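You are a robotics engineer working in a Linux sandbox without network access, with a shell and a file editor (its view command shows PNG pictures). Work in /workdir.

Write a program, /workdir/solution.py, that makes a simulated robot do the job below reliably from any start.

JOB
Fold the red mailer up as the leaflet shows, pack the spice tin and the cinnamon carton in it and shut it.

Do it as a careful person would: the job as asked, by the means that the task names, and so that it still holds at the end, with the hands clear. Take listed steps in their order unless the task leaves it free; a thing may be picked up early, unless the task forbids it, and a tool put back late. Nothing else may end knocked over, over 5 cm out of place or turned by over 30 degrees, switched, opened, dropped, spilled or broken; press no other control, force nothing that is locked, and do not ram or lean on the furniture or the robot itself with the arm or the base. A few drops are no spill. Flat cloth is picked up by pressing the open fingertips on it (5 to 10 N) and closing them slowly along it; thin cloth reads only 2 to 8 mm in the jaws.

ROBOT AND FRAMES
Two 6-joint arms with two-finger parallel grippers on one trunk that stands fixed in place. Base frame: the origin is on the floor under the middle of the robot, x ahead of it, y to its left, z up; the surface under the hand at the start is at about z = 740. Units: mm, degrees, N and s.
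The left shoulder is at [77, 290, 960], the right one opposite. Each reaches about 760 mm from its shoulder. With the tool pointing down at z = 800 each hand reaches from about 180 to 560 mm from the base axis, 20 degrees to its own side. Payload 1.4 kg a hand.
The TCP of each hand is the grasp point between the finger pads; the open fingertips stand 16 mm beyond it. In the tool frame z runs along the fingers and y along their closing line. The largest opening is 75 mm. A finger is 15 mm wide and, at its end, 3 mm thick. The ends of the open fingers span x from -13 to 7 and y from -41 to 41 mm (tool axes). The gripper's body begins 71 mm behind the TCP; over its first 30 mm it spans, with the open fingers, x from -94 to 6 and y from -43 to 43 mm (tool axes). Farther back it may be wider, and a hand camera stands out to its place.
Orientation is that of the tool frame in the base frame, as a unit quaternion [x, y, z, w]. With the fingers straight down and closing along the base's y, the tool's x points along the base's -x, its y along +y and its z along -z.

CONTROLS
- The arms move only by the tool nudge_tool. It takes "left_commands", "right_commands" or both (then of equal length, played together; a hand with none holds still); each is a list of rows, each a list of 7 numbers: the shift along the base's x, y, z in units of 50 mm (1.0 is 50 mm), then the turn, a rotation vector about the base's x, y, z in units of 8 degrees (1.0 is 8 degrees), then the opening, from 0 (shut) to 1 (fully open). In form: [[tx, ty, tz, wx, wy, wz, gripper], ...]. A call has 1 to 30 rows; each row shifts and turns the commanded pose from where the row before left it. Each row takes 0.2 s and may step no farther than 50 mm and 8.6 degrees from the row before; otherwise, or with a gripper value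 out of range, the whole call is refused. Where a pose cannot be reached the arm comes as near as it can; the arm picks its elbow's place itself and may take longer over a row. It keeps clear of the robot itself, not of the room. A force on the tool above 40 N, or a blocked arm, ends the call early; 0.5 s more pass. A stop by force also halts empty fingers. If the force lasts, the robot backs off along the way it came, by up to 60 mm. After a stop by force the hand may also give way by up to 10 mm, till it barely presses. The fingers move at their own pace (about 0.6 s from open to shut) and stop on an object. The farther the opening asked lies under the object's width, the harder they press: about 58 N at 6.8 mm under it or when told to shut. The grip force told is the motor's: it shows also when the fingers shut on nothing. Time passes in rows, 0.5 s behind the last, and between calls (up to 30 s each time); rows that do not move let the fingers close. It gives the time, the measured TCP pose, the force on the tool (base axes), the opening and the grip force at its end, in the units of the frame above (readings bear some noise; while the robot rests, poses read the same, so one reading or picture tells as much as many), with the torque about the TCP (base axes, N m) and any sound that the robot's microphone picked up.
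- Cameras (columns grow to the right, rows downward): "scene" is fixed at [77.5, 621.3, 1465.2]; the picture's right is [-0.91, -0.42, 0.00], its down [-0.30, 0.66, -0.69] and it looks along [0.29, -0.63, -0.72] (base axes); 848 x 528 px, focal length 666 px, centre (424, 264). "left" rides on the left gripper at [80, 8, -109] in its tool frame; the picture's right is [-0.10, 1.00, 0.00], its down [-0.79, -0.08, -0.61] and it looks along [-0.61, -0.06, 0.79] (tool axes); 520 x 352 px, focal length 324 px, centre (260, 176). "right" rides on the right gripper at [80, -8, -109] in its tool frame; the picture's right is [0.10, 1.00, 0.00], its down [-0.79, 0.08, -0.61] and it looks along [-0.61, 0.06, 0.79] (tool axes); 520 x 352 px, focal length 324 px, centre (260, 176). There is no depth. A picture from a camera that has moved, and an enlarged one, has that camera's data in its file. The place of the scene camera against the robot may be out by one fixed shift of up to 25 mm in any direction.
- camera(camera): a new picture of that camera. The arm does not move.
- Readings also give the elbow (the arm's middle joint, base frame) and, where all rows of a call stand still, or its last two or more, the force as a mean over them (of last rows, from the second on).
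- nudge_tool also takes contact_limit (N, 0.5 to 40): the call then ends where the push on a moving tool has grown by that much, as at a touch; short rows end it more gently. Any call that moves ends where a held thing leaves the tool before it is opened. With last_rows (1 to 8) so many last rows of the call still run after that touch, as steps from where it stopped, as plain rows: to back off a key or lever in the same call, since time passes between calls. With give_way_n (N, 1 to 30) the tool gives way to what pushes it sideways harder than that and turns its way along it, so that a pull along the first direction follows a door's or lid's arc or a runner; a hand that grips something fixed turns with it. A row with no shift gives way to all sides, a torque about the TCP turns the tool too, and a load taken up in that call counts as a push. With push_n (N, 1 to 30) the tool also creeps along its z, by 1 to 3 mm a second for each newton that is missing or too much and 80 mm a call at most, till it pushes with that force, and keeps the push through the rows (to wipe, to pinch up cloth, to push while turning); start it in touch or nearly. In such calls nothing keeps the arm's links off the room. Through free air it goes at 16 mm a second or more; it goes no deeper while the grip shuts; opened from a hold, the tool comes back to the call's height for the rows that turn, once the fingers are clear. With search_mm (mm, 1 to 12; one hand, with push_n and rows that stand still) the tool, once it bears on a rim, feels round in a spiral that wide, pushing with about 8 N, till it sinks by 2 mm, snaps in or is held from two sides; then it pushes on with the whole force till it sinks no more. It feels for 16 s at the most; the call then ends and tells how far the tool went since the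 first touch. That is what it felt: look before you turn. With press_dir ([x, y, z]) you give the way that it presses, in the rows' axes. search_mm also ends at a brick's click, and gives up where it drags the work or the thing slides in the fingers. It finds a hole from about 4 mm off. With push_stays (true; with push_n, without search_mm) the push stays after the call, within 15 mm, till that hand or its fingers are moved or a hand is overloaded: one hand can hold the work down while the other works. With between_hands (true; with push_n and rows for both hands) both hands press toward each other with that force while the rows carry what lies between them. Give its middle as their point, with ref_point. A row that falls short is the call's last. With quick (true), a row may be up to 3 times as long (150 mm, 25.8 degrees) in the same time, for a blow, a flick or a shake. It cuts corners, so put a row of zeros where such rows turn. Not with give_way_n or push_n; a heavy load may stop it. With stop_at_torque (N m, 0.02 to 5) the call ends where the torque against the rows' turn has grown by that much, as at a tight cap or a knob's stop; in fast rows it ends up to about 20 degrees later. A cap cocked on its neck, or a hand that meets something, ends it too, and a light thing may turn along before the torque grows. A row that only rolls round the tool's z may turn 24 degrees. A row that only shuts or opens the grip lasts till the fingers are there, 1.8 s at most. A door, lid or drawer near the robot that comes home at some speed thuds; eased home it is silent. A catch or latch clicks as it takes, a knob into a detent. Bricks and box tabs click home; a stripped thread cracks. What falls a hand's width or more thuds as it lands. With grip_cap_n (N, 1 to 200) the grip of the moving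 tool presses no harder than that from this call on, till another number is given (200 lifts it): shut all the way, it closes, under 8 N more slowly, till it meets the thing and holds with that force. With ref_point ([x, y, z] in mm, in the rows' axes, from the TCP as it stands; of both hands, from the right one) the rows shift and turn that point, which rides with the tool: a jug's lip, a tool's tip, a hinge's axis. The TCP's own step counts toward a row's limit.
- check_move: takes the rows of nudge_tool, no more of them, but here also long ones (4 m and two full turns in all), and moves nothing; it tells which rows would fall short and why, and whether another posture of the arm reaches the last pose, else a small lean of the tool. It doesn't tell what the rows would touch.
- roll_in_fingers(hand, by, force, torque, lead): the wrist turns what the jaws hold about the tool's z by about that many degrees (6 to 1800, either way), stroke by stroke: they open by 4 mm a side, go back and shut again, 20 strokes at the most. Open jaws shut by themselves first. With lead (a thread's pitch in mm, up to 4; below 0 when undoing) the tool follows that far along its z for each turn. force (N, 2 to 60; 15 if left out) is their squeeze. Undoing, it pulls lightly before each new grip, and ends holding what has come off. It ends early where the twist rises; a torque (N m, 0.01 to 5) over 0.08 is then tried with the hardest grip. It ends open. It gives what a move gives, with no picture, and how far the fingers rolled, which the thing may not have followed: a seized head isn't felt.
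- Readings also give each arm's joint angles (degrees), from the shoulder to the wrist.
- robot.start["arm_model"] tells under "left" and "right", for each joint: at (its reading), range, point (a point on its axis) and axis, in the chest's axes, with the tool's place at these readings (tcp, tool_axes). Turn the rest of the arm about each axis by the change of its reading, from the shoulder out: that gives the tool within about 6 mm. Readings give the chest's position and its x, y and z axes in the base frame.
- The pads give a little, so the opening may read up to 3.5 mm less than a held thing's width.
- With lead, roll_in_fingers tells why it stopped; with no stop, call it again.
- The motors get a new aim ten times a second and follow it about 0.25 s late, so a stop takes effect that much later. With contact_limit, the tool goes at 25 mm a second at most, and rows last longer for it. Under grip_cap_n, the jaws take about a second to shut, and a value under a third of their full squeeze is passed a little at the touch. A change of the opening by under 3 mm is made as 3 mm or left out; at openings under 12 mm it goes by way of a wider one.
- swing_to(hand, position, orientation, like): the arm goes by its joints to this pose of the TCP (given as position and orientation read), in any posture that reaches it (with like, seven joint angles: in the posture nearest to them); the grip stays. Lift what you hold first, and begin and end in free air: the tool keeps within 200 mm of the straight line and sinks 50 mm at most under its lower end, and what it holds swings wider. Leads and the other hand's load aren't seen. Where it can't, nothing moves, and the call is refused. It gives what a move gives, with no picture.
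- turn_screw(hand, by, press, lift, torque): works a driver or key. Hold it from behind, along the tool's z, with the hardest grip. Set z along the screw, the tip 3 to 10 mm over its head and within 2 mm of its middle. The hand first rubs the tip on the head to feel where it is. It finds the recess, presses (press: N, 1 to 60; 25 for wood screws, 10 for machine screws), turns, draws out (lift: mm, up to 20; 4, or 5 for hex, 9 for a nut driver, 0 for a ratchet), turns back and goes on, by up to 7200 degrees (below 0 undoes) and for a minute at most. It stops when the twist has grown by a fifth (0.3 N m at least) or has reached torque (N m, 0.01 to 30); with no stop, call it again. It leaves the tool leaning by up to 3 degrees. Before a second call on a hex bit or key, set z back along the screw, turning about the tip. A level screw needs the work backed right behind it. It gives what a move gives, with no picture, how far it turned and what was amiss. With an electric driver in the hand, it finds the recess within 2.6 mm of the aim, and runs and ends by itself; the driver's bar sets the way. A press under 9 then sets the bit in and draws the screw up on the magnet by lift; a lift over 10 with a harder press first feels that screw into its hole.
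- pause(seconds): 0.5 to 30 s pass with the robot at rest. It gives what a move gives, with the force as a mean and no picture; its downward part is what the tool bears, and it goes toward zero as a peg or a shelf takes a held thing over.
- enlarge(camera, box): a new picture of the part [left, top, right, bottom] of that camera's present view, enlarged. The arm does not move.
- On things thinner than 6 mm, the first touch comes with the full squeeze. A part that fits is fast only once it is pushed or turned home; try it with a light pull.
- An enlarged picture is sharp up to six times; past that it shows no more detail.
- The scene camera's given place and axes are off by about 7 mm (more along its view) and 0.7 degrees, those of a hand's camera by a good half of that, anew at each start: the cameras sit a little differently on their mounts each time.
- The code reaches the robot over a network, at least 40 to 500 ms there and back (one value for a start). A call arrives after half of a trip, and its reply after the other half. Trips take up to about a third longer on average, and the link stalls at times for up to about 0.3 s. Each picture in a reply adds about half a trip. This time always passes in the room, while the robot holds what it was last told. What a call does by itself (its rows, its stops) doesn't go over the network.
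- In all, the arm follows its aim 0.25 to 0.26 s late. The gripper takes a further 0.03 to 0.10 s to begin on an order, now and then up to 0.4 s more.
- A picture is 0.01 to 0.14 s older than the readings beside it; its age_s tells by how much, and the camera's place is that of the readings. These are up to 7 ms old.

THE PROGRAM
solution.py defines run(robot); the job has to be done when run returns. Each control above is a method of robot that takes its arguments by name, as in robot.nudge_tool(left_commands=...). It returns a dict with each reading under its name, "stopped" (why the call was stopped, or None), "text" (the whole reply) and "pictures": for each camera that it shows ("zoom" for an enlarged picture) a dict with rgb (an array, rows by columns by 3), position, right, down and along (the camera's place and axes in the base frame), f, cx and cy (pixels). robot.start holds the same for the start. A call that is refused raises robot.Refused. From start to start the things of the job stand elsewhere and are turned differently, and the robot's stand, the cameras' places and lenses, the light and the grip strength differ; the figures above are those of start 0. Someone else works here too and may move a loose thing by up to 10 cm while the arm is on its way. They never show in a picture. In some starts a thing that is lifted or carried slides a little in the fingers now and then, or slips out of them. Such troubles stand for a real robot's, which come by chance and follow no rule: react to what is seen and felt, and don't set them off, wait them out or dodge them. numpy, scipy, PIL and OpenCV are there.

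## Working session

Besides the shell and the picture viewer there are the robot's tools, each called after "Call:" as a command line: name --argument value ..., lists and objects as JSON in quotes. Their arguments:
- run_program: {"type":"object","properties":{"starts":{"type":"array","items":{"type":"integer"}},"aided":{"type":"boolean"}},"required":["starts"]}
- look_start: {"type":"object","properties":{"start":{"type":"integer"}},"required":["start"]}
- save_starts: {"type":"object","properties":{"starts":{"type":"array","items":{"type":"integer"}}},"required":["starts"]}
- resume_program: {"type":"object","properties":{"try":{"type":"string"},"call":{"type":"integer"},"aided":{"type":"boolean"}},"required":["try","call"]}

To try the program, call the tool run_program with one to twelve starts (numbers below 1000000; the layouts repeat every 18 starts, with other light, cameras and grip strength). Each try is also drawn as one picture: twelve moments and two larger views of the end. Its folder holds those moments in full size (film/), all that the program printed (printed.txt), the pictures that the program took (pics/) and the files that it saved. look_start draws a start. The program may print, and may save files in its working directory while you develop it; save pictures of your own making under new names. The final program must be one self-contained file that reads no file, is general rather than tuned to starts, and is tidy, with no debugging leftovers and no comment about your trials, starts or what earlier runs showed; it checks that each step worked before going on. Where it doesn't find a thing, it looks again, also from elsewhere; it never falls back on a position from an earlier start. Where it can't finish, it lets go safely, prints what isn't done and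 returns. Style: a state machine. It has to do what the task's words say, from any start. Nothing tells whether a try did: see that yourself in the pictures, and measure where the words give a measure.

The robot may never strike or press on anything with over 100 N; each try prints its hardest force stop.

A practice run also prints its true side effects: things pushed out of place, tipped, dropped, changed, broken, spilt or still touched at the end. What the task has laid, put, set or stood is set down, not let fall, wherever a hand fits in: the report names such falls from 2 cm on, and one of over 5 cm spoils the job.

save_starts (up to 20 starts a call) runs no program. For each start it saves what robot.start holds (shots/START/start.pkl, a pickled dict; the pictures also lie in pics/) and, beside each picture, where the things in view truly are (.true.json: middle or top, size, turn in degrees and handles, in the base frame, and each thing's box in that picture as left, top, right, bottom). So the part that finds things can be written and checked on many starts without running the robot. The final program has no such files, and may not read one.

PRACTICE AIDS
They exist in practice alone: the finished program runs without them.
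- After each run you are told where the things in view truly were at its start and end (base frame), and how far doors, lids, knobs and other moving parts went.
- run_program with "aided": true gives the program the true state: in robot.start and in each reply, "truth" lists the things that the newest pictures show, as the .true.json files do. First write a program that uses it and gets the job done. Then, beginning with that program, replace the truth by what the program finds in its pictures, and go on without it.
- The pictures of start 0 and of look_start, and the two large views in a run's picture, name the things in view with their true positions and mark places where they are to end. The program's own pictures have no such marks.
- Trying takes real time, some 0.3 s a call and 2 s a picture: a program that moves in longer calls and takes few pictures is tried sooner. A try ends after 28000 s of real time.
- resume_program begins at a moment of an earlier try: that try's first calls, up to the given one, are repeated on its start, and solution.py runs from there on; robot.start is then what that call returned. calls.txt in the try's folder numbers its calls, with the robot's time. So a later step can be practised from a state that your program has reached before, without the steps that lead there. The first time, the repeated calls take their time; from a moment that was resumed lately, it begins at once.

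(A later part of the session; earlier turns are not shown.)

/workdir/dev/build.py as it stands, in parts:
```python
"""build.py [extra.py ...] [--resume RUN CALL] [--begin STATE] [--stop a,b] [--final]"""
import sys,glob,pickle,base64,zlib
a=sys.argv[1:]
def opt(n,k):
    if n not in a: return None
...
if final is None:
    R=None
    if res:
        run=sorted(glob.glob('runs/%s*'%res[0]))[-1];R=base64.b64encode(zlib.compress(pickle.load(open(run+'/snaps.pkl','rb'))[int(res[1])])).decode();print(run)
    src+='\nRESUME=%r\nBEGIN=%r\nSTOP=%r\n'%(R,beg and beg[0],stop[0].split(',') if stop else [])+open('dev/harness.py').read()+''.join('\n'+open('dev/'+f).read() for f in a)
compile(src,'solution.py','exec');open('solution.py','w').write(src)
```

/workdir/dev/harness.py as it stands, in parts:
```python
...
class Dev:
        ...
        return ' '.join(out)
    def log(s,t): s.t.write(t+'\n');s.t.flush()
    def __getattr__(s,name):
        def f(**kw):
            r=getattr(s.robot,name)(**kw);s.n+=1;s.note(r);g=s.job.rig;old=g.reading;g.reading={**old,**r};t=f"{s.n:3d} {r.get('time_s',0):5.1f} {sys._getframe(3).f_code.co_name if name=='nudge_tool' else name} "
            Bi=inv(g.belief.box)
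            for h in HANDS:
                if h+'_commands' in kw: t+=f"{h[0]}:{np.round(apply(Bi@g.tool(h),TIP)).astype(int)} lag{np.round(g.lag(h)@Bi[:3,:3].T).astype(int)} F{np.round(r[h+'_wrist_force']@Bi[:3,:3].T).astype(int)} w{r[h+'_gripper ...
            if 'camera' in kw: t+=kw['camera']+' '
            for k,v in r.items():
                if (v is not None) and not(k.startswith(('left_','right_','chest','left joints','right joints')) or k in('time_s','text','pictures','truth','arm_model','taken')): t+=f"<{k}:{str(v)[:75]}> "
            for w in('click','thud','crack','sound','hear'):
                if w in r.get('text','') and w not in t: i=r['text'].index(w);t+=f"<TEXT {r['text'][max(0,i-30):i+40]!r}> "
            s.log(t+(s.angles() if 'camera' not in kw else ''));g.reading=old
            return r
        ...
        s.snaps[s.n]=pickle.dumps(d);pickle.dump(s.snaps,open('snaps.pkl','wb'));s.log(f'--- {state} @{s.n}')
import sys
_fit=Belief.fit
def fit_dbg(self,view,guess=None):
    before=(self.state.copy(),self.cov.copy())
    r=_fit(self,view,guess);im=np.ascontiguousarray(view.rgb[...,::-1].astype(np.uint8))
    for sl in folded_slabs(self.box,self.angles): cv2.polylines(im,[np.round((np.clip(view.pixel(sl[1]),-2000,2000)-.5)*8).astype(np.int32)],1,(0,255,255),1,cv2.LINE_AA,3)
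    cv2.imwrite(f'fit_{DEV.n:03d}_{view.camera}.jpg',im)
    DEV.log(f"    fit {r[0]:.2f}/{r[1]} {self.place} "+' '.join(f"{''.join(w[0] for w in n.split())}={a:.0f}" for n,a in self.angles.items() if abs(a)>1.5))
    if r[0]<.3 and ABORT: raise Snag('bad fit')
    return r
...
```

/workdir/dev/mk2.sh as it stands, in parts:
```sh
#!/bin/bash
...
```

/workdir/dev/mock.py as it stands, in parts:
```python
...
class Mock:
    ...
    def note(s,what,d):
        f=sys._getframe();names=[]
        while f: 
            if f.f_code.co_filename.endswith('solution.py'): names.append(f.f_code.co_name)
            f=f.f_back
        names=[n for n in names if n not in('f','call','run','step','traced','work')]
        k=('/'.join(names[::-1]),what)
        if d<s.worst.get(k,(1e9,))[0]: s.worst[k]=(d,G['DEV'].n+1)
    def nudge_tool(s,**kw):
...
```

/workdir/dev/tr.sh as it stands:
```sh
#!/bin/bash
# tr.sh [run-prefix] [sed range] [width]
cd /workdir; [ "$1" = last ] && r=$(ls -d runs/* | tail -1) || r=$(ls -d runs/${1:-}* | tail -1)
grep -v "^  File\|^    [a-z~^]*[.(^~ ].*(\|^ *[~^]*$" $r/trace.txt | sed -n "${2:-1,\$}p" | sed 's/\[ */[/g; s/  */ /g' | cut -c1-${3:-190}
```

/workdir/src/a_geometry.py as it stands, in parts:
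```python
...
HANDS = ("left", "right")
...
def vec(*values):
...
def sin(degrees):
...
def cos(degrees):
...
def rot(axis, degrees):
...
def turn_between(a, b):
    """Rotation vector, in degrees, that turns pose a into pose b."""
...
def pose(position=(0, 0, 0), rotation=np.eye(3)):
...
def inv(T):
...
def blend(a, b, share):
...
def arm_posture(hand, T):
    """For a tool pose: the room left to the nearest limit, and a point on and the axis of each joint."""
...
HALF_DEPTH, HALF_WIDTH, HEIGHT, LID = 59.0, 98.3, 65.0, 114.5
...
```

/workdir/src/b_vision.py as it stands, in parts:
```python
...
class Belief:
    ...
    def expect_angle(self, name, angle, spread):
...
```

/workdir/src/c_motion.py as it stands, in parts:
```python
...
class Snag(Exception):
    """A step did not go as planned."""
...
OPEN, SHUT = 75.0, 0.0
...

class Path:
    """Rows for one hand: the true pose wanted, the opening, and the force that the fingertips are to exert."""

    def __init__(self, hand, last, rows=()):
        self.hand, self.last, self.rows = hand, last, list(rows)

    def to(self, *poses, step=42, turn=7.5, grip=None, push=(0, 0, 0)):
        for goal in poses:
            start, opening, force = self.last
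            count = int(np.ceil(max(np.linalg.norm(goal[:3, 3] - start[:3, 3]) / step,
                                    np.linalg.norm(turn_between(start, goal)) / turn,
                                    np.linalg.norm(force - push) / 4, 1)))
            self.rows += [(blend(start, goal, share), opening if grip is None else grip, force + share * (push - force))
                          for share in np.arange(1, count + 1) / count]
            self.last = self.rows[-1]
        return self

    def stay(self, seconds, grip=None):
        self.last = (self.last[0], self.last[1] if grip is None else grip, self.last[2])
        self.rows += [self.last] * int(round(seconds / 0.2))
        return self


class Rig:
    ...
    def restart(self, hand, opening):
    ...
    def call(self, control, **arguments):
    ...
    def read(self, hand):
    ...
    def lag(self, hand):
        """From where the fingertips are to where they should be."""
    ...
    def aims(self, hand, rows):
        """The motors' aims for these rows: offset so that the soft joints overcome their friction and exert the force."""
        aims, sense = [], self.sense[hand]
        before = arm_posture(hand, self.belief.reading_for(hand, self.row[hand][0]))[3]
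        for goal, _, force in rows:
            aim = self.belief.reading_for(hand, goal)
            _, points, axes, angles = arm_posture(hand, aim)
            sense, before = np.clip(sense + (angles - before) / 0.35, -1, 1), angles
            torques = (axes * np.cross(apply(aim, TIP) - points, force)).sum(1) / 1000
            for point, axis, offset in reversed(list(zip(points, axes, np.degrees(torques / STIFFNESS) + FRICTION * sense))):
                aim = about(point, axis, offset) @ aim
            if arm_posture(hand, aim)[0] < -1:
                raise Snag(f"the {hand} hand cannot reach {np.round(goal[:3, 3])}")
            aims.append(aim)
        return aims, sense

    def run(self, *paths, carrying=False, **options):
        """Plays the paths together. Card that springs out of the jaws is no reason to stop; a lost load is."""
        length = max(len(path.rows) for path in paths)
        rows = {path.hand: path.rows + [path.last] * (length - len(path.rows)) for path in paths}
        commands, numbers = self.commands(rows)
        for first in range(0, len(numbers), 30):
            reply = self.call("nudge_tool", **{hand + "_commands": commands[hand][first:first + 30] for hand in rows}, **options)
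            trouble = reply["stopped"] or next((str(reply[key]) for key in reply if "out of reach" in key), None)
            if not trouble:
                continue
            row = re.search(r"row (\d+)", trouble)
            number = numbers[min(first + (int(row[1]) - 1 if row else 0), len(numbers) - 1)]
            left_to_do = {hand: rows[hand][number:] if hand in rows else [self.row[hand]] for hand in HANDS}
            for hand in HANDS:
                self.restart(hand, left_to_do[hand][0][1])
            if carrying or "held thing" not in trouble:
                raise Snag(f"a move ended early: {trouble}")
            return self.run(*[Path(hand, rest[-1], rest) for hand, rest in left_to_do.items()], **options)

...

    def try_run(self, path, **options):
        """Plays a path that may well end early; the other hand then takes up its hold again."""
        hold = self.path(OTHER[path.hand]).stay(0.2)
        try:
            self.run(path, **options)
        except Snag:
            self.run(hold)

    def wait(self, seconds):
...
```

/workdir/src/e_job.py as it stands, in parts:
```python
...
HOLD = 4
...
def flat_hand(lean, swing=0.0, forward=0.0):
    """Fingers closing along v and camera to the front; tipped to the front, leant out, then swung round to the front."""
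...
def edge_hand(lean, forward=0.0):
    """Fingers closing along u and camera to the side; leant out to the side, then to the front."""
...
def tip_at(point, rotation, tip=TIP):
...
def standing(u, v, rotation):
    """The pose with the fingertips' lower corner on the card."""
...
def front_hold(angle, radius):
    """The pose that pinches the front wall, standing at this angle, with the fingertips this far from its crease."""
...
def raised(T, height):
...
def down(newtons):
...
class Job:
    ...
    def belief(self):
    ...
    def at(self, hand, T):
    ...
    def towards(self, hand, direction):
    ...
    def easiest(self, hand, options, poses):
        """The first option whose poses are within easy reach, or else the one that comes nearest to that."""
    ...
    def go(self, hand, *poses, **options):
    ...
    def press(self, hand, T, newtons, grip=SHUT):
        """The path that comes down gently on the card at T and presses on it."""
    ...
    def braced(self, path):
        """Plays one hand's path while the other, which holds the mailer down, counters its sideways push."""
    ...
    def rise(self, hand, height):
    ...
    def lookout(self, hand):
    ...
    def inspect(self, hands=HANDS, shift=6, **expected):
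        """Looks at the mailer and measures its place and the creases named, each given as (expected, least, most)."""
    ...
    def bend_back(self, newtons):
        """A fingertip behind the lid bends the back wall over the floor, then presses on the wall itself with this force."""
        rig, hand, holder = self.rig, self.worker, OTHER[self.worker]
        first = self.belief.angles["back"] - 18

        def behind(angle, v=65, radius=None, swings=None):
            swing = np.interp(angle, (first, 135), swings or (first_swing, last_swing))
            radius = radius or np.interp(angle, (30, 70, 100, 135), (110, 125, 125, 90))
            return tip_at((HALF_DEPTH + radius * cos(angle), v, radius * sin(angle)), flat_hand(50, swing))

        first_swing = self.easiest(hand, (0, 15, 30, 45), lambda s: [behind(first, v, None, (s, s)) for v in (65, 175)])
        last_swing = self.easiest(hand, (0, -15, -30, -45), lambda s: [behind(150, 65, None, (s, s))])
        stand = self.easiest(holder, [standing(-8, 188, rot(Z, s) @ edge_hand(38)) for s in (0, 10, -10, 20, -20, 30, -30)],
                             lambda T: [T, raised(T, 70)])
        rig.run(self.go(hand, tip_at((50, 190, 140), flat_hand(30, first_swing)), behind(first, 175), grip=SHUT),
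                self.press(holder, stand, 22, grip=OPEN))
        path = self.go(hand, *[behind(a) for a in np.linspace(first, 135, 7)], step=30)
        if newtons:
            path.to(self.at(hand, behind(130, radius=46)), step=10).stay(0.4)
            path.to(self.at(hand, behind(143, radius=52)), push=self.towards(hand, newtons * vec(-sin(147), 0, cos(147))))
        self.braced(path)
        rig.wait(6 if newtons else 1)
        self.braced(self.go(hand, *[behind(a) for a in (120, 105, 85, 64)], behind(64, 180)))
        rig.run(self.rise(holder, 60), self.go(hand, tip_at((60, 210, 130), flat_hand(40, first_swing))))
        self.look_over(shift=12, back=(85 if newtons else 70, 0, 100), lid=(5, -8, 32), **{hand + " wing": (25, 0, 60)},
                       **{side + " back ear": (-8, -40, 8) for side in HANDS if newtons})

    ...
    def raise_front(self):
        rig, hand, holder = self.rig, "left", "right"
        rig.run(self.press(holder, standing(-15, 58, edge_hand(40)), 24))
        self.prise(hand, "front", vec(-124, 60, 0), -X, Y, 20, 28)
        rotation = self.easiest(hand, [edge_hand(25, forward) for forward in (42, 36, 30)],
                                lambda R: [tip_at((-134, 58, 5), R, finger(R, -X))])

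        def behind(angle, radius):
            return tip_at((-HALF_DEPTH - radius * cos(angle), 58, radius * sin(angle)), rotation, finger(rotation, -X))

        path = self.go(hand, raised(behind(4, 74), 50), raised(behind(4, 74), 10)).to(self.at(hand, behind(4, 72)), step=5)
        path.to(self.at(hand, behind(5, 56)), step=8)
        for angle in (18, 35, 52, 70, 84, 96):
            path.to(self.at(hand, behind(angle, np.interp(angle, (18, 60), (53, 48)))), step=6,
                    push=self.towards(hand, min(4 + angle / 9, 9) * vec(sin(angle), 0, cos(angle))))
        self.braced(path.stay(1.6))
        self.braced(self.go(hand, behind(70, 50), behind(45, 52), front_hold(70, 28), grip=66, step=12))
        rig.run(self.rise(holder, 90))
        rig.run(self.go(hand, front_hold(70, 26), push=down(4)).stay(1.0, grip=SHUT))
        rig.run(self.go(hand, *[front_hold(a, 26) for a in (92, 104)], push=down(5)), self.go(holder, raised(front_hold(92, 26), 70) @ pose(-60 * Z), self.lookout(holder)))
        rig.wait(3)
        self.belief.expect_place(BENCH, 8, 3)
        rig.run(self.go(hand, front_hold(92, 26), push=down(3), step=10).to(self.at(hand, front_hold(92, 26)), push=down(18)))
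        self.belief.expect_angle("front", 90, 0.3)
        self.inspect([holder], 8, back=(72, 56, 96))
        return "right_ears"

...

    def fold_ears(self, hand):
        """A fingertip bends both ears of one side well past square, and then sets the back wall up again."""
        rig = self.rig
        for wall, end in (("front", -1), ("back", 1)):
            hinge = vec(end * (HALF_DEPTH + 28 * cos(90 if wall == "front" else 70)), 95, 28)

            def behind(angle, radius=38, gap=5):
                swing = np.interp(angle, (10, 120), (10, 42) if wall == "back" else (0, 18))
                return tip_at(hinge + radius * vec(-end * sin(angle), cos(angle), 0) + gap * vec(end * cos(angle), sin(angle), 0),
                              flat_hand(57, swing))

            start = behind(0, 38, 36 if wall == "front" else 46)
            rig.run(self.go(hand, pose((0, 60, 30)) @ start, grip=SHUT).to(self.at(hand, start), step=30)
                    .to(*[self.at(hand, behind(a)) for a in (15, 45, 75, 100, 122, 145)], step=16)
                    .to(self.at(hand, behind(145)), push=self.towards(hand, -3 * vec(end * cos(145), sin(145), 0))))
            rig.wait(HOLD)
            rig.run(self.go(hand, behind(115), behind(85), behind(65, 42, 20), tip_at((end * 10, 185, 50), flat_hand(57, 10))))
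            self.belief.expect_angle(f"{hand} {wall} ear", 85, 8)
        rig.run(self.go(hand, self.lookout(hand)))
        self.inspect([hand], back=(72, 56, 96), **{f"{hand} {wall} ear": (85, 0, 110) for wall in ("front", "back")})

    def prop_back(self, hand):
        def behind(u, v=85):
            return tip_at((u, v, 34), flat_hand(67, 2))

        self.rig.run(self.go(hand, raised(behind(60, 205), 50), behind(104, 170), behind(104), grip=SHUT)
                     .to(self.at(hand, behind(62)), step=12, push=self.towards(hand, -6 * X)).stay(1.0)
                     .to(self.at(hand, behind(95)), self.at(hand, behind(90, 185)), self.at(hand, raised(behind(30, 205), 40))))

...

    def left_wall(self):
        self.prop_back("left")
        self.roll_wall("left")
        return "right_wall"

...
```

Call:
resume_program --try "044_start5" --call 4

```text
start 5: the program ran to its end; ended at 23 s after 19 calls; force stops 0; side effects: none; picture: runs/045_start5/film.png
truly, at the start (base frame, mm): red mailer middle [308.0, 69.0, 741.0], turned -106.0 degrees; spice tin middle [349.0, 380.0, 750.0], turned -50.0 degrees; red mailer inside top [312.0, 67.0, 743.0], turned -106.0 degrees; cinnamon carton middle [338.0, -305.0, 750.0], turned -141.0 degrees; red mailer right back ear middle [362.0, -73.0, 741.0], turned to 0.0 degrees (shut 90.0, open 0.0); red mailer right wall top middle [262.0, -92.0, 741.0], turned to 0.0 degrees (shut 90.0, open 0.0); red mailer right outer wall middle [272.0, -57.0, 741.0], turned to -0.0 degrees (shut 90.0, open 0.0); red mailer right inner wall middle [253.0, -126.0, 741.0], turned to 0.0 degrees (shut 90.0, open 0.0); red mailer right lid wing middle [453.0, -88.0, 741.0], turned to 0.0 degrees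 (shut 90.0, open 0.0); red mailer back wall middle [396.0, 44.0, 741.0], turned to -0.0 degrees (shut 90.0, open 0.0); red mailer lid middle [482.0, 19.0, 741.0], turned to -0.0 degrees (shut 90.0, open 0.0); red mailer front wall middle [220.0, 93.0, 741.0], turned to 0.0 degrees (shut 90.0, open 0.0); red mailer tuck flap middle [565.0, -4.0, 741.0], turned to -0.0 degrees (shut 90.0, open 0.0); red mailer left back ear middle [428.0, 161.0, 741.0], turned to 0.0 degrees (shut 90.0, open 0.0); red mailer left outer wall middle [343.0, 195.0, 741.0], turned to -0.0 degrees (shut 90.0, open 0.0); red mailer left lid wing middle [513.0, 126.0, 741.0], turned to 0.0 degrees (shut 90.0, open 0.0)
truly, at the end (base frame, mm): red mailer middle [308.0, 69.0, 741.0], turned -106.0 degrees; spice tin middle [349.0, 380.0, 750.0], turned -50.0 degrees; red mailer inside top [312.0, 67.0, 743.0], turned -106.0 degrees; cinnamon carton middle [338.0, -305.0, 750.0], turned -141.0 degrees; red mailer left inner wall middle [363.0, 263.0, 741.0], turned to 0.0 degrees (shut 90.0, open 0.0); red mailer left wall top middle [353.0, 229.0, 741.0], turned to 0.0 degrees (shut 90.0, open 0.0); red mailer left back ear middle [428.0, 161.0, 741.0], turned to 0.0 degrees (shut 90.0, open 0.0); red mailer left outer wall middle [343.0, 195.0, 741.0], turned to -0.0 degrees (shut 90.0, open 0.0); red mailer right inner wall middle [253.0, -126.0, 741.0], turned to 0.0 degrees (shut 90.0, open 0.0); red mailer right wall top middle [262.0, -92.0, 741.0], turned to 0.0 degrees (shut 90.0, open 0.0); red mailer left lid wing middle [513.0, 126.0, 741.0], turned to 0.0 degrees (shut 90.0, open 0.0); red mailer right back ear middle [362.0, -73.0, 741.0], turned to 0.0 degrees (shut 90.0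, open 0.0); red mailer right outer wall middle [272.0, -57.0, 741.0], turned to -0.0 degrees (shut 90.0, open 0.0); red mailer left front ear middle [254.0, 210.0, 741.0], turned to -0.0 degrees (shut 90.0, open 0.0); red mailer right lid wing middle [453.0, -88.0, 741.0], turned to 0.0 degrees (shut 90.0, open 0.0); red mailer back wall middle [396.0, 44.0, 741.0], turned to -0.0 degrees (shut 90.0, open 0.0)
truly, parts that move: red mailer right back ear turns from 90 (shut) to 0 (open) degrees: 0 at the start, 0 to 0 on the way, 0 at the end; red mailer right wall top turns from 90 (shut) to 0 (open) degrees: 0 at the start, 0 to 0 on the way, 0 at the end; red mailer right outer wall turns from 90 (shut) to 0 (open) degrees: -0 at the start, -0 to -0 on the way, -0 at the end; red mailer right inner wall turns from 90 (shut) to 0 (open) degrees: 0 at the start, 0 to 0 on the way, 0 at the end; red mailer right lid wing turns from 90 (shut) to 0 (open) degrees: 0 at the start, 0 to 0 on the way, 0 at the end; red mailer back wall turns from 90 (shut) to 0 (open) degrees: -0 at the start, -0 to -0 on the way, -0 at the end; red mailer lid turns from 90 (shut) to 0 (open) degrees: -0 at the start, -0 to -0 on the way, -0 at the end; red mailer front wall turns from 90 (shut) to 0 (open) degrees: 0 at the start, 0 to 0 on the way, 0 at the end
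```

```bash
cd /workdir; dev/tr.sh last '1,$' 520
```

```text
--- exp @4
 5 4.7 exp l:[-50 117 95] lag[0 3 -1] F[-2 -1 2] w75 r:[65 -262 193] lag[1 -2 1] F[2 2 1] w75 [308 69 741 -16 t0] carton[338 -305 750 -141 0] tin[349 380 750 -50 0]
5.5 [295.2, 198.3, 849.1] [-0. 1. 0. -0.] stopped=None 
6.8 [175.6, 198.5, 842.9] [-0. 1. 0. -0.] stopped=None left hand out of reach, approached as far as the arm can: row 4 (row 4: the arm would meet the robot's body; short by 39.0 mm and 0.0 degrees)
7.6 [175.6, 198.5, 842.9] [-0. 1. 0. -0.] stopped=None 
8.4 [219.5, 200.7, 843.5] [-0. 1. 0. -0.] stopped=None 
9.2 [220.3, 200.4, 842.9] [-0. 1. 0. -0.] stopped=None 
time_s: 10.2
left_position: [298.2, 198.9, 850.4]
left_orientation: [-0.001, 1.0, -0.003, 0.0]
left_wrist_force: [-5.2, 0.6, 0.6]
left_ft_torque: [-0.04, -0.05, 0.04]
left_gripper_width: 75.0
left_fin
10.9 [298.7, 198.8, 849.9] [-0. 1. -0. -0.] stopped=None 
12.7 [522.8, 197.4, 848.7] [-0. 1. -0. -0.] stopped=None left hand out of reach, approached as far as the arm can: row 6 (row 6: joint 4 at its end (1 is at the shoulder); short by 15.0 mm and 0.0 degrees)
13.5 [523.1, 197.4, 841.1] [-0. 1. 0. -0.] stopped=None 
14.5 [479.3, 199.0, 848.5] [-0. 1. -0. 0.] stopped=None 
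16.7 [301.0, 199.5, 848.6] [-0. 1. -0. -0.] stopped=None 
18.4 [298.7, 200.4, 850.5] [0. 0.9 0. -0.4] stopped=None left hand out of reach, approached as far as the arm can: row 6 (row 6: joint 4 at its end (1 is at the shoulder); short by 1.0 mm and 6.0 degrees)
19.2 [298.7, 200.5, 850.5] [0. 0.9 0. -0.4] stopped=None 
21.0 [452.5, 301.4, 901.6] [-0. 1. -0. 0.] stopped=None 
21.9 [448.8, 300.7, 902.7] [-0. 1. -0. -0.1] stopped=None left hand out of reach, approached as far as the arm can: row 2 (row 2: joint 4 at its end (1 is at the shoulder); short by 0.0 mm and 5.0 degrees)
22.7 [448.8, 300.6, 902.7] [-0. 1. -0. -0.1] stopped=None 
--- end @5
```

```bash
cd /workdir; python3 - <<'E'
s=open('src/c_motion.py').read()
a=s.index('    def run(self, *paths');b=s.index('    def try_run(')
s=s[:a]+'''    def steps(self, rows):
        """The rows cut into steps that nudge_tool takes: for each the number of its row and the aims at its end."""
        plans = {hand: self.aims(hand, rows[hand]) for hand in rows}
        steps, before = [], dict(self.aim)
        for number in range(len(next(iter(rows.values())))):
            aims = {hand: plans[hand][0][number] for hand in rows}
            parts = 1 + int(max(np.max(row_size(before[hand], aims[hand]) / (49.5, 8.5)) for hand in rows))
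            steps += [(number, {hand: blend(before[hand], aims[hand], part / parts) for hand in rows})
                      for part in range(1, parts + 1)]
            before = aims
        self.sense.update({hand: plans[hand][1] for hand in rows})
        return steps

    def send(self, steps, rows, options):
        """One call of nudge_tool. Gives its reply, and how many of the steps it began."""
        before, commands = dict(self.aim), {hand: [] for hand in rows}
        for number, aims in steps:
            for hand, aim in aims.items():
                commands[hand].append([*(aim - before[hand])[:3, 3] / 50, *turn_between(before[hand], aim) / 8,
                                       rows[hand][number][1] / OPEN])
            before = aims
        reply = self.call("nudge_tool", **{hand + "_commands": np.array(commands[hand]).tolist() for hand in rows}, **options)
        short = {hand: str(reply[key]) for key in reply for hand in rows if key.startswith(hand + " hand out of reach")}
        row = re.search(r"row (\\d+)", reply["stopped"] or "".join(short.values()))
        count = min(int(row[1]), len(steps)) if row else len(steps)
        before = steps[count - 2][1] if count > 1 else dict(self.aim)
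        number, aims = steps[count - 1]
        self.aim.update(aims)
        self.row.update({hand: rows[hand][number] for hand in rows})
        for hand, text in short.items():
            missing = vec(*re.search(r"short by ([\\d.]+) mm and ([\\d.]+) deg", text).groups())
            shares = 1 - np.minimum(missing / (row_size(before[hand], aims[hand]) + 1e-6), 1)
            self.aim[hand] = pose(blend(before[hand], aims[hand], shares[0])[:3, 3], blend(before[hand], aims[hand], shares[1])[:3, :3])
            if (missing > (14, 9)).any():
                raise Snag(f"the {hand} hand falls short: {text}")
        return reply, count

    def run(self, *paths, carrying=False, **options):
        """Plays the paths together. Card that springs out of the jaws is no reason to stop; a lost load is."""
        length = max(len(path.rows) for path in paths)
        rows = {path.hand: path.rows + [path.last] * (length - len(path.rows)) for path in paths}
        while length:
            steps = self.steps(rows)[:31]
            reply, count = self.send(steps[:30], rows, options)
            done = steps[count - 1][0] + 1
            if count < len(steps) and count == 30:
                done = steps[count][0]
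            if reply["stopped"]:
                done -= 1
                rows = {hand: rows.get(hand, [self.row[hand]] * length) for hand in HANDS}
                for hand in HANDS:
                    self.restart(hand, self.row[hand][1])
                if carrying or "held thing" not in reply["stopped"]:
                    raise Snag(f"a move ended early: {reply['stopped']}")
            rows, length = {hand: rest[done:] for hand, rest in rows.items()}, length - done

'''+s[b:]
s=s.replace('''class Path:''','''def row_size(a, b):
    return vec(np.linalg.norm(b[:3, 3] - a[:3, 3]), np.linalg.norm(turn_between(a, b)))


class Path:''')
s=s.replace('''            count = int(np.ceil(max(np.linalg.norm(goal[:3, 3] - start[:3, 3]) / step,
                                    np.linalg.norm(turn_between(start, goal)) / turn,
                                    np.linalg.norm(force - push) / 4, 1)))''','''            count = int(np.ceil(max(*row_size(start, goal) / (step, turn), np.linalg.norm(force - push) / 4, 1)))''')
s=s.replace("if arm_posture(hand, aim)[0] < -1:","if arm_posture(hand, aim)[0] < -7:")
s=s.replace('''        aims, sense = [], self.sense[hand]
''','''        aims, sense = [], self.sense[hand]
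''').replace("            aims.append(aim)\n        return aims, sense","            aims.append((aim, sense))\n        return aims")
s=s.replace('''            aims = {hand: plans[hand][0][number] for hand in rows}
''','''            aims = {hand: plans[hand][number][0] for hand in rows}
''').replace('''            before = aims
        self.sense.update({hand: plans[hand][1] for hand in rows})
        return steps''','''            before = aims
        return steps, plans''').replace('''            steps = self.steps(rows)[:31]
            reply, count = self.send(steps[:30], rows, options)
            done = steps[count - 1][0] + 1
''','''            steps, plans = self.steps(rows)
            reply, count = self.send(steps[:30], rows, options)
            done = steps[count - 1][0] + 1
            self.sense.update({hand: plans[hand][done - 1][1] for hand in rows})
''')
open('src/c_motion.py','w').write(s)

s=open('src/e_job.py').read()
a=s.index('        def behind(angle, v=65, radius=None');b=s.index('        rig.run(self.rise(holder, 60), self.go(hand, tip_at((60, 210, 130)')
s=s[:a]+'''        def behind(angle, v=65, radius=None, swings=None, lean=50):
            swing = np.interp(angle, (first, 135), swings or (first_swing, last_swing))
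            radius = radius or np.interp(angle, (30, 70, 100, 135), (110, 125, 125, 90))
            return tip_at((HALF_DEPTH + radius * cos(angle), v, radius * sin(angle)), flat_hand(lean, swing))

        first_swing = self.easiest(hand, (0, 15, 30, 45), lambda s: [behind(first, v, None, (s, s)) for v in (65, 175)])
        last_swing = self.easiest(hand, (0, -15, -30, -45), lambda s: [behind(150, 65, None, (s, s))])
        stand = self.easiest(holder, [standing(-8, 188, rot(Z, s) @ edge_hand(38)) for s in (0, 10, -10, 20, -20, 30, -30)],
                             lambda T: [T, raised(T, 70)])
        rig.run(self.go(hand, tip_at((50, 190, 140), flat_hand(30, first_swing)), behind(first, 175), grip=SHUT),
                self.press(holder, stand, 22, grip=OPEN))
        path = self.go(hand, *[behind(a) for a in np.linspace(first, 135, 7)], step=30)
        if newtons:
            path.to(self.at(hand, behind(133, 72, 50, lean=56)), step=10, push=down(5)).stay(0.4)
            path.to(self.at(hand, behind(146, 72, 53, lean=56)), push=self.towards(hand, newtons * vec(-0.15, 0, -1)))
        self.braced(path)
        rig.wait(6 if newtons else 1)
        if newtons:
            self.braced(self.go(hand, behind(140, 72, 53, lean=56), push=down(6))
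                        .to(*[self.at(hand, behind(a, 78, 50, lean=62)) for a in (115, 92, 66)], self.at(hand, behind(62, 185, 56, lean=62)), step=20))
        else:
            self.braced(self.go(hand, *[behind(a) for a in (120, 105, 85, 64)], behind(64, 180)))
'''+s[b:]
a=s.index('    def fold_ears(self, hand):');b=s.index('    def prop_back(')
s=s[:a]+'''    def fold_ears(self, hand):
        """A fingertip bends both ears of one side well past square."""
        rig = self.rig
        for wall, end in (("front", -1), ("back", 1)):
            def behind(angle, radius=43, gap=4):
                sway = np.interp(angle, (20, 60, 100, 130), (6, 0, 2, 10)) if wall == "back" else 0
                swing = np.interp(angle, (10, 120), (10, 42) if wall == "back" else (0, 18))
                hinge, radius = vec(end * HALF_DEPTH + sway, 95, 31), radius - 5 * (angle > 110)
                return tip_at(hinge + radius * vec(-end * sin(angle), cos(angle), 0) + gap * vec(end * cos(angle), sin(angle), 0),
                              flat_hand(57, swing))

            start = behind(0, 40, 36 if wall == "front" else 50)
            path = self.go(hand, pose((0, 60, 30)) @ start, grip=SHUT).to(self.at(hand, start), step=30)
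            for angle in (10, 35, 60, 80, 100, 122, 145):
                path.to(self.at(hand, behind(angle)), step=14, push=self.towards(hand, -3 * vec(end * cos(angle), sin(angle), 0)))
            rig.run(path)
            rig.wait(HOLD)
            missed = np.linalg.norm(rig.lag(hand)) > 18
            rig.run(self.go(hand, behind(115), behind(85), behind(65, 44, 20), tip_at((end * 10, 185, 50), flat_hand(57, 10))))
            if missed:
                raise Snag(f"the {hand} {wall} ear did not fold")
            self.belief.expect_angle(f"{hand} {wall} ear", 88, 3)
        rig.run(self.go(hand, self.lookout(hand)))
        self.inspect([hand], back=(72, 56, 96))

'''+s[b:]
open('src/e_job.py','w').write(s)
h=open('dev/harness.py').read()
h=h.replace("sys._getframe(3).f_code.co_name","caller()").replace("import sys\n","""import sys
def caller():
    f=sys._getframe(2)
    while f.f_code.co_name in('call','send','run','braced','try_run'): f=f.f_back
    return f.f_code.co_name
""")
open('dev/harness.py','w').write(h)
E
sed -i "s/'f','call','run','step','traced','work'/'f','call','run','send','braced','try_run','step','traced','work'/" dev/mock.py
python3 dev/build.py; dev/mk2.sh 0 13 | grep -v " hands "; python3 dev/build.py --resume 044_start0 39
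```

```text
0:313s 13:349s
prise_wing/prise left reach 0:7@11 (1)
centre/take_wing left lid 0:0@33 (1)
centre left lid 0:0@35 (1)
crease_back/bend_back left lid 0:0@41 (1)
lean_back/take_wing left lid 0:5@49 (1)
lean_back left lid 0:0@50 (1)
lean_back/leave_wing left lid 0:1@51 (1)
left_wall/prop_back left lid 13:5@112 0:9@95 (2)
prise_wing/prise right reach 13:12@28 (1)
centre/take_wing right lid 13:0@50 (1)
centre right lid 13:0@52 (1)
crease_back/bend_back right lid 13:0@58 (1)
lean_back/take_wing right lid 13:2@66 (1)
lean_back right lid 13:0@67 (1)
lean_back/leave_wing right lid 13:1@68 (1)
runs/044_start0
```

Call:
resume_program --try "044_start0" --call 39 --aided true

```text
start 0: the program ran to its end; ended at 338 s after 91 calls; force stops 0; side effects: none; picture: runs/046_start0/film.png
truly, at the start (base frame, mm): red mailer middle [329.0, -13.0, 741.0], turned -80.0 degrees; spice tin middle [394.0, 370.0, 750.0], turned -121.0 degrees; red mailer inside top [333.0, -12.0, 743.0], turned -80.0 degrees; cinnamon carton middle [460.0, -387.0, 750.0], turned -71.0 degrees; red mailer left outer wall middle [307.0, 116.0, 741.0], turned to -0.0 degrees (shut 90.0, open 0.0); red mailer left wall top middle [301.0, 152.0, 741.0], turned to 0.0 degrees (shut 90.0, open 0.0); red mailer left inner wall middle [295.0, 186.0, 741.0], turned to 0.0 degrees (shut 90.0, open 0.0); red mailer left back ear middle [398.0, 122.0, 741.0], turned to 0.0 degrees (shut 90.0, open 0.0); red mailer left front ear middle [220.0, 92.0, 741.0], turned to -0.0 degrees (shut 90.0, open 0.0); red mailer right outer wall middle [351.0, -142.0, 741.0], turned to -0.0 degrees (shut 90.0, open 0.0); red mailer right front ear middle [260.0, -148.0, 741.0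], turned to -0.0 degrees (shut 90.0, open 0.0); red mailer right wall top middle [357.0, -177.0, 741.0], turned to 0.0 degrees (shut 90.0, open 0.0); red mailer right inner wall middle [363.0, -212.0, 741.0], turned to 0.0 degrees (shut 90.0, open 0.0); red mailer front wall middle [239.0, -28.0, 741.0], turned to 0.0 degrees (shut 90.0, open 0.0); red mailer back wall middle [420.0, 2.0, 741.0], turned to -0.0 degrees (shut 90.0, open 0.0); red mailer right back ear middle [438.0, -117.0, 741.0], turned to 0.0 degrees (shut 90.0, open 0.0)
truly, at the end (base frame, mm): red mailer middle [402.0, 9.0, 741.0], turned -92.0 degrees; spice tin middle [394.0, 370.0, 750.0], turned -121.0 degrees; red mailer inside top [406.0, 9.0, 743.0], turned -92.0 degrees; red mailer right lid wing middle [467.0, -105.0, 864.0], turned to 0.9 degrees (shut 90.0, open 0.0); red mailer right wall top middle [397.0, -130.0, 796.0], turned to 35.4 degrees (shut 90.0, open 0.0); red mailer left inner wall middle [405.0, 131.0, 808.0], turned to 68.5 degrees (shut 90.0, open 0.0); red mailer right inner wall middle [398.0, -101.0, 812.0], turned to 69.4 degrees (shut 90.0, open 0.0); red mailer left wall top middle [406.0, 157.0, 787.0], turned to 37.7 degrees (shut 90.0, open 0.0); red mailer left lid wing middle [473.0, 118.0, 864.0], turned to 3.0 degrees (shut 90.0, open 0.0); red mailer right outer wall middle [398.0, -110.0, 767.0], turned to 51.7 degrees (shut 90.0, open 0.0); red mailer left outer wall middle [405.0, 132.0, 763.0], turned to 40.5 degrees (shut 90.0, open 0.0); red mailer left front ear middle [352.0, 105.0, 782.0], turned to 89.3 degrees (shut 90.0, open 0.0); red mailer right front ear middle [346.0, -85.0, 782.0], turned to 88.9 degrees (shut 90.0, open 0.0); red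 mailer right back ear middle [434.0, -88.0, 775.0], turned to 89.1 degrees (shut 90.0, open 0.0); red mailer left back ear middle [440.0, 105.0, 775.0], turned to 83.9 degrees (shut 90.0, open 0.0); red mailer tuck flap middle [478.0, 6.0, 949.0], turned to 0.2 degrees (shut 90.0, open 0.0)
truly, parts that move: red mailer left outer wall turns from 90 (shut) to 0 (open) degrees: -0 at the start, -0 to 90.5 on the way, 40.5 at the end; red mailer left wall top turns from 90 (shut) to 0 (open) degrees: 0 at the start, 0 to 68.1 on the way, 37.7 at the end; red mailer left inner wall turns from 90 (shut) to 0 (open) degrees: 0 at the start, 0 to 113.3 on the way, 68.5 at the end; red mailer left back ear turns from 90 (shut) to 0 (open) degrees: 0 at the start, -31.7 to 147.2 on the way, 83.9 at the end; red mailer left front ear turns from 90 (shut) to 0 (open) degrees: -0 at the start, -0 to 162 on the way, 89.3 at the end; red mailer right outer wall turns from 90 (shut) to 0 (open) degrees: -0 at the start, -0.8 to 90.4 on the way, 51.7 at the end; red mailer right front ear turns from 90 (shut) to 0 (open) degrees: -0 at the start, -0 to 156.9 on the way, 88.9 at the end; red mailer right wall top turns from 90 (shut) to 0 (open) degrees: 0 at the start, -0.7 to 66.5 on the way, 35.4 at the end
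<run_path>.Snag: bad fit in ['step', 'right_wall', 'look_over', 'inspect', 'fit_dbg']
```

```bash
cd /workdir; dev/tr.sh last '1,$' 170 | grep -v "camera\|prise" | sed 's/F\[[^]]*\]//g;s/ [0-9.]* \([a-z_]*\) / \1 /' | grep "=\|---\|<\|Snag" | grep -v fit
```

```text
--- crease_back @39
 40 bend_back l:[137 174 85] lag[-142 44 75]  w0 r:[-12 -186 3] lag[8 -25 157]  w74 [407 4 742 0 t0] BW=67 carton[460 -387 750 -71 0] LLW=20 tin
 41 bend_back l:[9 66 36] lag[128 109 51]  w0 r:[-10 -186 3] lag[2 2 2]  w74 [407 4 741 0 t0] BW=143 LBE=-11 LLW=22 RBE=-11
 42 pause [407 4 741 0 t0] BW=150 LBE=-32 RBE=-34
 43 bend_back l:[86 183 49] lag[-71 -111 -19]  w0 r:[-12 -185 3] lag[4 0 3]  w74 [407 4 742 0 t0] BW=88 LBE=-11 RBE=-15
--- lean_back @47
 49 take_wing l:[54 107 132] lag[-14 43 37]  w2 [407 4 742 0 t0] LLW=20
 50 lean_back l:[92 109 115] lag[-38 -2 16]  w75 [407 4 742 0 t0] BW=75 LLW=3
--- raise_front @55
 66 raise_front l:[-13 60 77] lag[-79 -5 -12]  w75 r:[-22 -58 -2] lag[7 2 8]  w0 [410 6 741 -2 t0] FW=106
 68 raise_front l:[-68 54 28] lag[45 4 42]  w66 r:[-15 -57 3] lag[0 1 3]  w0 [410 6 741 -2 t0] FW=58
 70 raise_front l:[-68 58 21] lag[0 0 6]  w2 [406 5 741 -1 t0] FW=70
 71 raise_front l:[-54 58 22] lag[-13 0 3]  w2 r:[0 -215 160] lag[-15 159 -64]  w0 [406 4 741 -1 t0] FW=104
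 73 raise_front l:[-56 61 21] lag[28 -5 4]  w2 [388 11 742 0 t0] FW=90
--- right_ears @74
 75 fold_ears r:[-31 -77 31] lag[48 -143 129]  w0 [388 11 742 0 t0] RFE=129
 76 fold_ears r:[-41 -64 30] lag[16 -14 1]  w0 [388 11 742 0 t0] RFE=157
 78 fold_ears r:[-10 -186 47] lag[-23 120 -16]  w0 [388 11 742 0 t0] RFE=91
 79 fold_ears r:[51 -65 37] lag[-61 -120 13]  w0 [388 11 742 0 t0] BW=64 RBE=152
 80 pause [388 11 742 0 t0] RBE=154
 81 fold_ears r:[11 -184 47] lag[33 118 -16]  w0 [388 11 742 0 t0] RBE=89
--- left_ears @83
 85 release_front l:[-58 52 104] lag[-6 2 -78]  w40 [387 12 741 1 t0] FW=92
 86 fold_ears l:[-37 69 30] lag[-26 -16 76]  w0 [387 11 741 1 t0] LFE=152
 87 fold_ears l:[-42 64 30] lag[13 8 1]  w0 [387 11 741 1 t0] LFE=162
 89 fold_ears l:[-10 185 49] lag[-24 -119 -18]  w0 [387 12 741 1 t0] LFE=94
 90 fold_ears l:[51 64 41] lag[-61 121 9]  w0 [387 12 741 1 t0] BW=61 LBE=147
 92 fold_ears l:[10 185 53] lag[34 -119 -22]  w0 [388 12 741 1 t0] BW=65 LBE=85
--- left_wall @94
 95 prop_back l:[69 84 30] lag[-68 132 130]  w0 [386 12 741 2 t0] BW=88
 97 roll_wall l:[-24 244 12] lag[54 -39 62]  w0 r:[-58 -62 32] lag[0 5 -6]  w2 [387 11 757 1 t9] ROW=9
 98 roll_wall l:[-20 206 12] lag[-2 38 0]  w0 [388 9 757 1 t9] LOW=3 LWT=2
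 99 roll_wall r:[-57 -60 24] lag[-1 -2 8]  w2 [389 9 741 0 t0] LIW=7 LOW=15 LWT=8 ROW=1
100 roll_wall l:[-25 109 86] lag[3 94 -74]  w58 [390 9 741 0 t0] BW=87 LBE=90 LOW=90
101 roll_wall l:[-25 85 74] lag[3 29 9]  w58 [390 9 741 0 t0] LBE=92 LIW=13 LWT=34
102 roll_wall l:[-24 79 53] lag[2 4 23]  w58 [390 9 741 0 t0] LBE=90 LIW=27 LWT=66
103 roll_wall l:[-23 80 37] lag[1 -5 18]  w44 [390 9 741 0 t0] LIW=62
104 roll_wall l:[-23 85 30] lag[1 -8 9]  w28 [390 9 741 0 t0] LIW=86 LWT=68
105 roll_wall l:[-22 97 26] lag[0 -12 2]  w9 [390 11 742 1 t0] LFE=90 LIW=113
109 roll_wall l:[-24 99 25] lag[2 -1 3]  w16 [390 11 741 1 t0] LWT=67
110 roll_wall l:[-25 97 109] lag[3 2 -80]  w36 [390 11 741 1 t0] LBE=85 LIW=69 LOW=52 LWT=38
--- right_wall @110
111 hold_front l:[-57 62 24] lag[35 34 86]  w3 [390 11 741 1 t0] LBE=84 LIW=73 LOW=38
113 roll_wall l:[-54 67 33] lag[-4 -9 -7]  w2 r:[-22 -245 10] lag[-36 188 96]  w0 [391 13 757 0 t9] LIW=72
115 roll_wall l:[-56 61 24] lag[-2 2 8]  w2 [392 11 741 0 t0] RIW=7 ROW=13 RWT=8
116 roll_wall r:[-23 -110 85] lag[1 -93 -73]  w58 [392 11 741 0 t0] ROW=90
117 roll_wall r:[-22 -84 71] lag[0 -29 11]  w59 [392 11 741 0 t0] RBE=91 RIW=13 RWT=38
118 roll_wall r:[-21 -80 54] lag[-1 -3 22]  w58 [392 11 741 0 t0] RIW=27 RWT=66
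119 roll_wall r:[-19 -81 40] lag[-3 5 15]  w44 [392 11 741 0 t0] RIW=63 RWT=65
120 roll_wall r:[-19 -85 31] lag[-3 8 8]  w29 [392 11 741 0 t0] RIW=88
121 roll_wall r:[-19 -98 27] lag[-3 13 1]  w9 [392 8 741 -1 t0] RIW=116 RWT=63
125 roll_wall r:[-21 -100 25] lag[-1 2 3]  w18 [393 9 741 -1 t0] RIW=115 RWT=65
126 roll_wall r:[-24 -96 108] lag[2 -3 -79]  w36 [393 9 741 -1 t0] RIW=87 ROW=88 RWT=55
127 release_front l:[-60 60 107] lag[2 -2 -81]  w40 [402 9 741 -2 t0] FW=58 LIW=68 LOW=40 RBE=89 RFE=89 RIW=69 ROW=52 RWT=35
--- end @130
```

```bash
cd /workdir; for r in 033 034 035 036; do echo $r; grep -o "FW=[0-9]*\|LWT=[0-9]*\|BW=[0-9]*" runs/${r}_start0/trace.txt | tr '\n' ' ' | sed 's/BW=/\nB/g; s/ FW=/ F/g; s/ LWT=/ T/g' | uniq | tr -d '\n' | cut -c1-420; echo; done
python3 - <<'E'
h=open('dev/harness.py').read()
h=h.replace("lag{np.round(g.lag(h)@Bi[:3,:3].T).astype(int)} ","{'{LAG'+h+'}'} ")
h=h.replace("    def log(s,t): s.t.write(t+'\\n');s.t.flush()","""    def log(s,t):
        p=s.__dict__.pop('pending',None)
        if p:
            g=s.job.rig;Bi=inv(g.belief.box)
            for h in HANDS: p=p.replace('{LAG'+h+'}','lag%s'%np.round(g.lag(h)@Bi[:3,:3].T).astype(int))
            s.t.write(p+'\\n')
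        if t and '{LAG' in t: s.pending=t
        elif t: s.t.write(t+'\\n')
        s.t.flush()""")
h=h.replace("            r=getattr(s.robot,name)(**kw);","            s.log('');r=getattr(s.robot,name)(**kw);")
h=h.replace("    before=(self.state.copy(),self.cov.copy())\n","    DEV.log('')\n")
open('dev/harness.py','w').write(h)
s=open('src/e_job.py').read()
s=s.replace("front_hold(92, 26)","front_hold(86, 26)").replace('self.belief.expect_angle("front", 90, 0.3)','self.belief.expect_angle("front", 86, 0.5)')
s=s.replace('''    def left_wall(self):
''','''    def left_wall(self):
        self.rig.run(self.go("right", front_hold(86, 26), push=down(18)))
''')
open('src/e_job.py','w').write(s)
E
python3 dev/build.py --resume 046_start0 94
```

```text
033
B56 F91 T69 B56 F91 T70 B56 F91 T74 B56 F91 T83 B56 F91 T90 B56 F91 T92 B56 F91 T90 

034
B56 F91 T99 B56 F91 T98 B56 F91 T88 B56 F91 T82 B56 F91 T70 B56 F91 T67 B56 F91 T59 B56 F91 T75 

035
B75 F89 B61 F89 B79 F89 B78 F90 B78 F91 B62 F92 B79 F92 B78 F92 B78 F92 T8 B78 F92 T7 B76 F92 T8 B76 F92 T36 B76 F92 T64 B76 F91 T52 B77 F91 T44 B78 F91 T49 B79 F91 T53 B80 F91 T56 B81 F91 T58 B81 F91 T59 B79 F92 T32 B78 F92 T32 B78 F91 T32 B79 F91 T32 

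036
B36 B138 B140 B144 B145 

runs/046_start0
```

Call:
resume_program --try "046_start0" --call 94 --aided true

```text
start 0: the program ran to its end; ended at 340 s after 37 calls; force stops 0; side effects: none; picture: runs/047_start0/film.png
truly, at the start (base frame, mm): red mailer middle [329.0, -13.0, 741.0], turned -80.0 degrees; spice tin middle [394.0, 370.0, 750.0], turned -121.0 degrees; red mailer inside top [333.0, -12.0, 743.0], turned -80.0 degrees; cinnamon carton middle [460.0, -387.0, 750.0], turned -71.0 degrees; red mailer left outer wall middle [307.0, 116.0, 741.0], turned to -0.0 degrees (shut 90.0, open 0.0); red mailer left wall top middle [301.0, 152.0, 741.0], turned to 0.0 degrees (shut 90.0, open 0.0); red mailer left inner wall middle [295.0, 186.0, 741.0], turned to 0.0 degrees (shut 90.0, open 0.0); red mailer left back ear middle [398.0, 122.0, 741.0], turned to 0.0 degrees (shut 90.0, open 0.0); red mailer left front ear middle [220.0, 92.0, 741.0], turned to -0.0 degrees (shut 90.0, open 0.0); red mailer right outer wall middle [351.0, -142.0, 741.0], turned to -0.0 degrees (shut 90.0, open 0.0); red mailer right front ear middle [260.0, -148.0, 741.0], turned to -0.0 degrees (shut 90.0, open 0.0); red mailer right wall top middle [357.0, -177.0, 741.0], turned to 0.0 degrees (shut 90.0, open 0.0); red mailer right inner wall middle [363.0, -212.0, 741.0], turned to 0.0 degrees (shut 90.0, open 0.0); red mailer front wall middle [239.0, -28.0, 741.0], turned to 0.0 degrees (shut 90.0, open 0.0); red mailer back wall middle [420.0, 2.0, 741.0], turned to -0.0 degrees (shut 90.0, open 0.0); red mailer right back ear middle [438.0, -117.0, 741.0], turned to 0.0 degrees (shut 90.0, open 0.0)
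truly, at the end (base frame, mm): red mailer middle [390.0, 12.0, 741.0], turned -89.0 degrees; spice tin middle [394.0, 370.0, 750.0], turned -121.0 degrees; red mailer inside top [394.0, 12.0, 743.0], turned -89.0 degrees; cinnamon carton middle [460.0, -387.0, 750.0], turned -71.0 degrees; red mailer left lid wing middle [447.0, 124.0, 865.0], turned to 3.0 degrees (shut 90.0, open 0.0); red mailer right lid wing middle [453.0, -98.0, 864.0], turned to 0.9 degrees (shut 90.0, open 0.0); red mailer right wall top middle [392.0, -84.0, 807.0], turned to 81.5 degrees (shut 90.0, open 0.0); red mailer left wall top middle [387.0, 107.0, 807.0], turned to 82.7 degrees (shut 90.0, open 0.0); red mailer right outer wall middle [392.0, -87.0, 774.0], turned to 89.6 degrees (shut 90.0, open 0.0); red mailer left outer wall middle [387.0, 110.0, 774.0], turned to 89.6 degrees (shut 90.0, open 0.0); red mailer right inner wall middle [392.0, -80.0, 776.0], turned to 97.8 degrees (shut 90.0, open 0.0); red mailer tuck flap middle [452.0, 13.0, 950.0], turned to 0.2 degrees (shut 90.0, open 0.0); red mailer lid middle [451.0, 13.0, 864.0], turned to -0.1 degrees (shut 90.0, open 0.0); red mailer front wall middle [330.0, 10.0, 774.0], turned to 89.0 degrees (shut 90.0, open 0.0); red mailer back wall middle [449.0, 13.0, 774.0], turned to 89.1 degrees (shut 90.0, open 0.0); leaflet middle [731.0, 0.0, 873.0], turned -90.0 degrees
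truly, parts that move: red mailer left outer wall turns from 90 (shut) to 0 (open) degrees: -0 at the start, -0 to 90.5 on the way, 89.6 at the end; red mailer left wall top turns from 90 (shut) to 0 (open) degrees: 0 at the start, 0 to 98.7 on the way, 82.7 at the end; red mailer left inner wall turns from 90 (shut) to 0 (open) degrees: 0 at the start, 0 to 108.7 on the way, 96.6 at the end; red mailer left back ear turns from 90 (shut) to 0 (open) degrees: 0 at the start, -31.7 to 147.2 on the way, 89.5 at the end; red mailer left front ear turns from 90 (shut) to 0 (open) degrees: -0 at the start, -0 to 162 on the way, 89.5 at the end; red mailer right outer wall turns from 90 (shut) to 0 (open) degrees: -0 at the start, -0.8 to 90.4 on the way, 89.6 at the end; red mailer right front ear turns from 90 (shut) to 0 (open) degrees: -0 at the start, -0 to 156.9 on the way, 89.5 at the end; red mailer right wall top turns from 90 (shut) to 0 (open) degrees: 0 at the start, -0.6 to 99.4 on the way, 81.5 at the end
```

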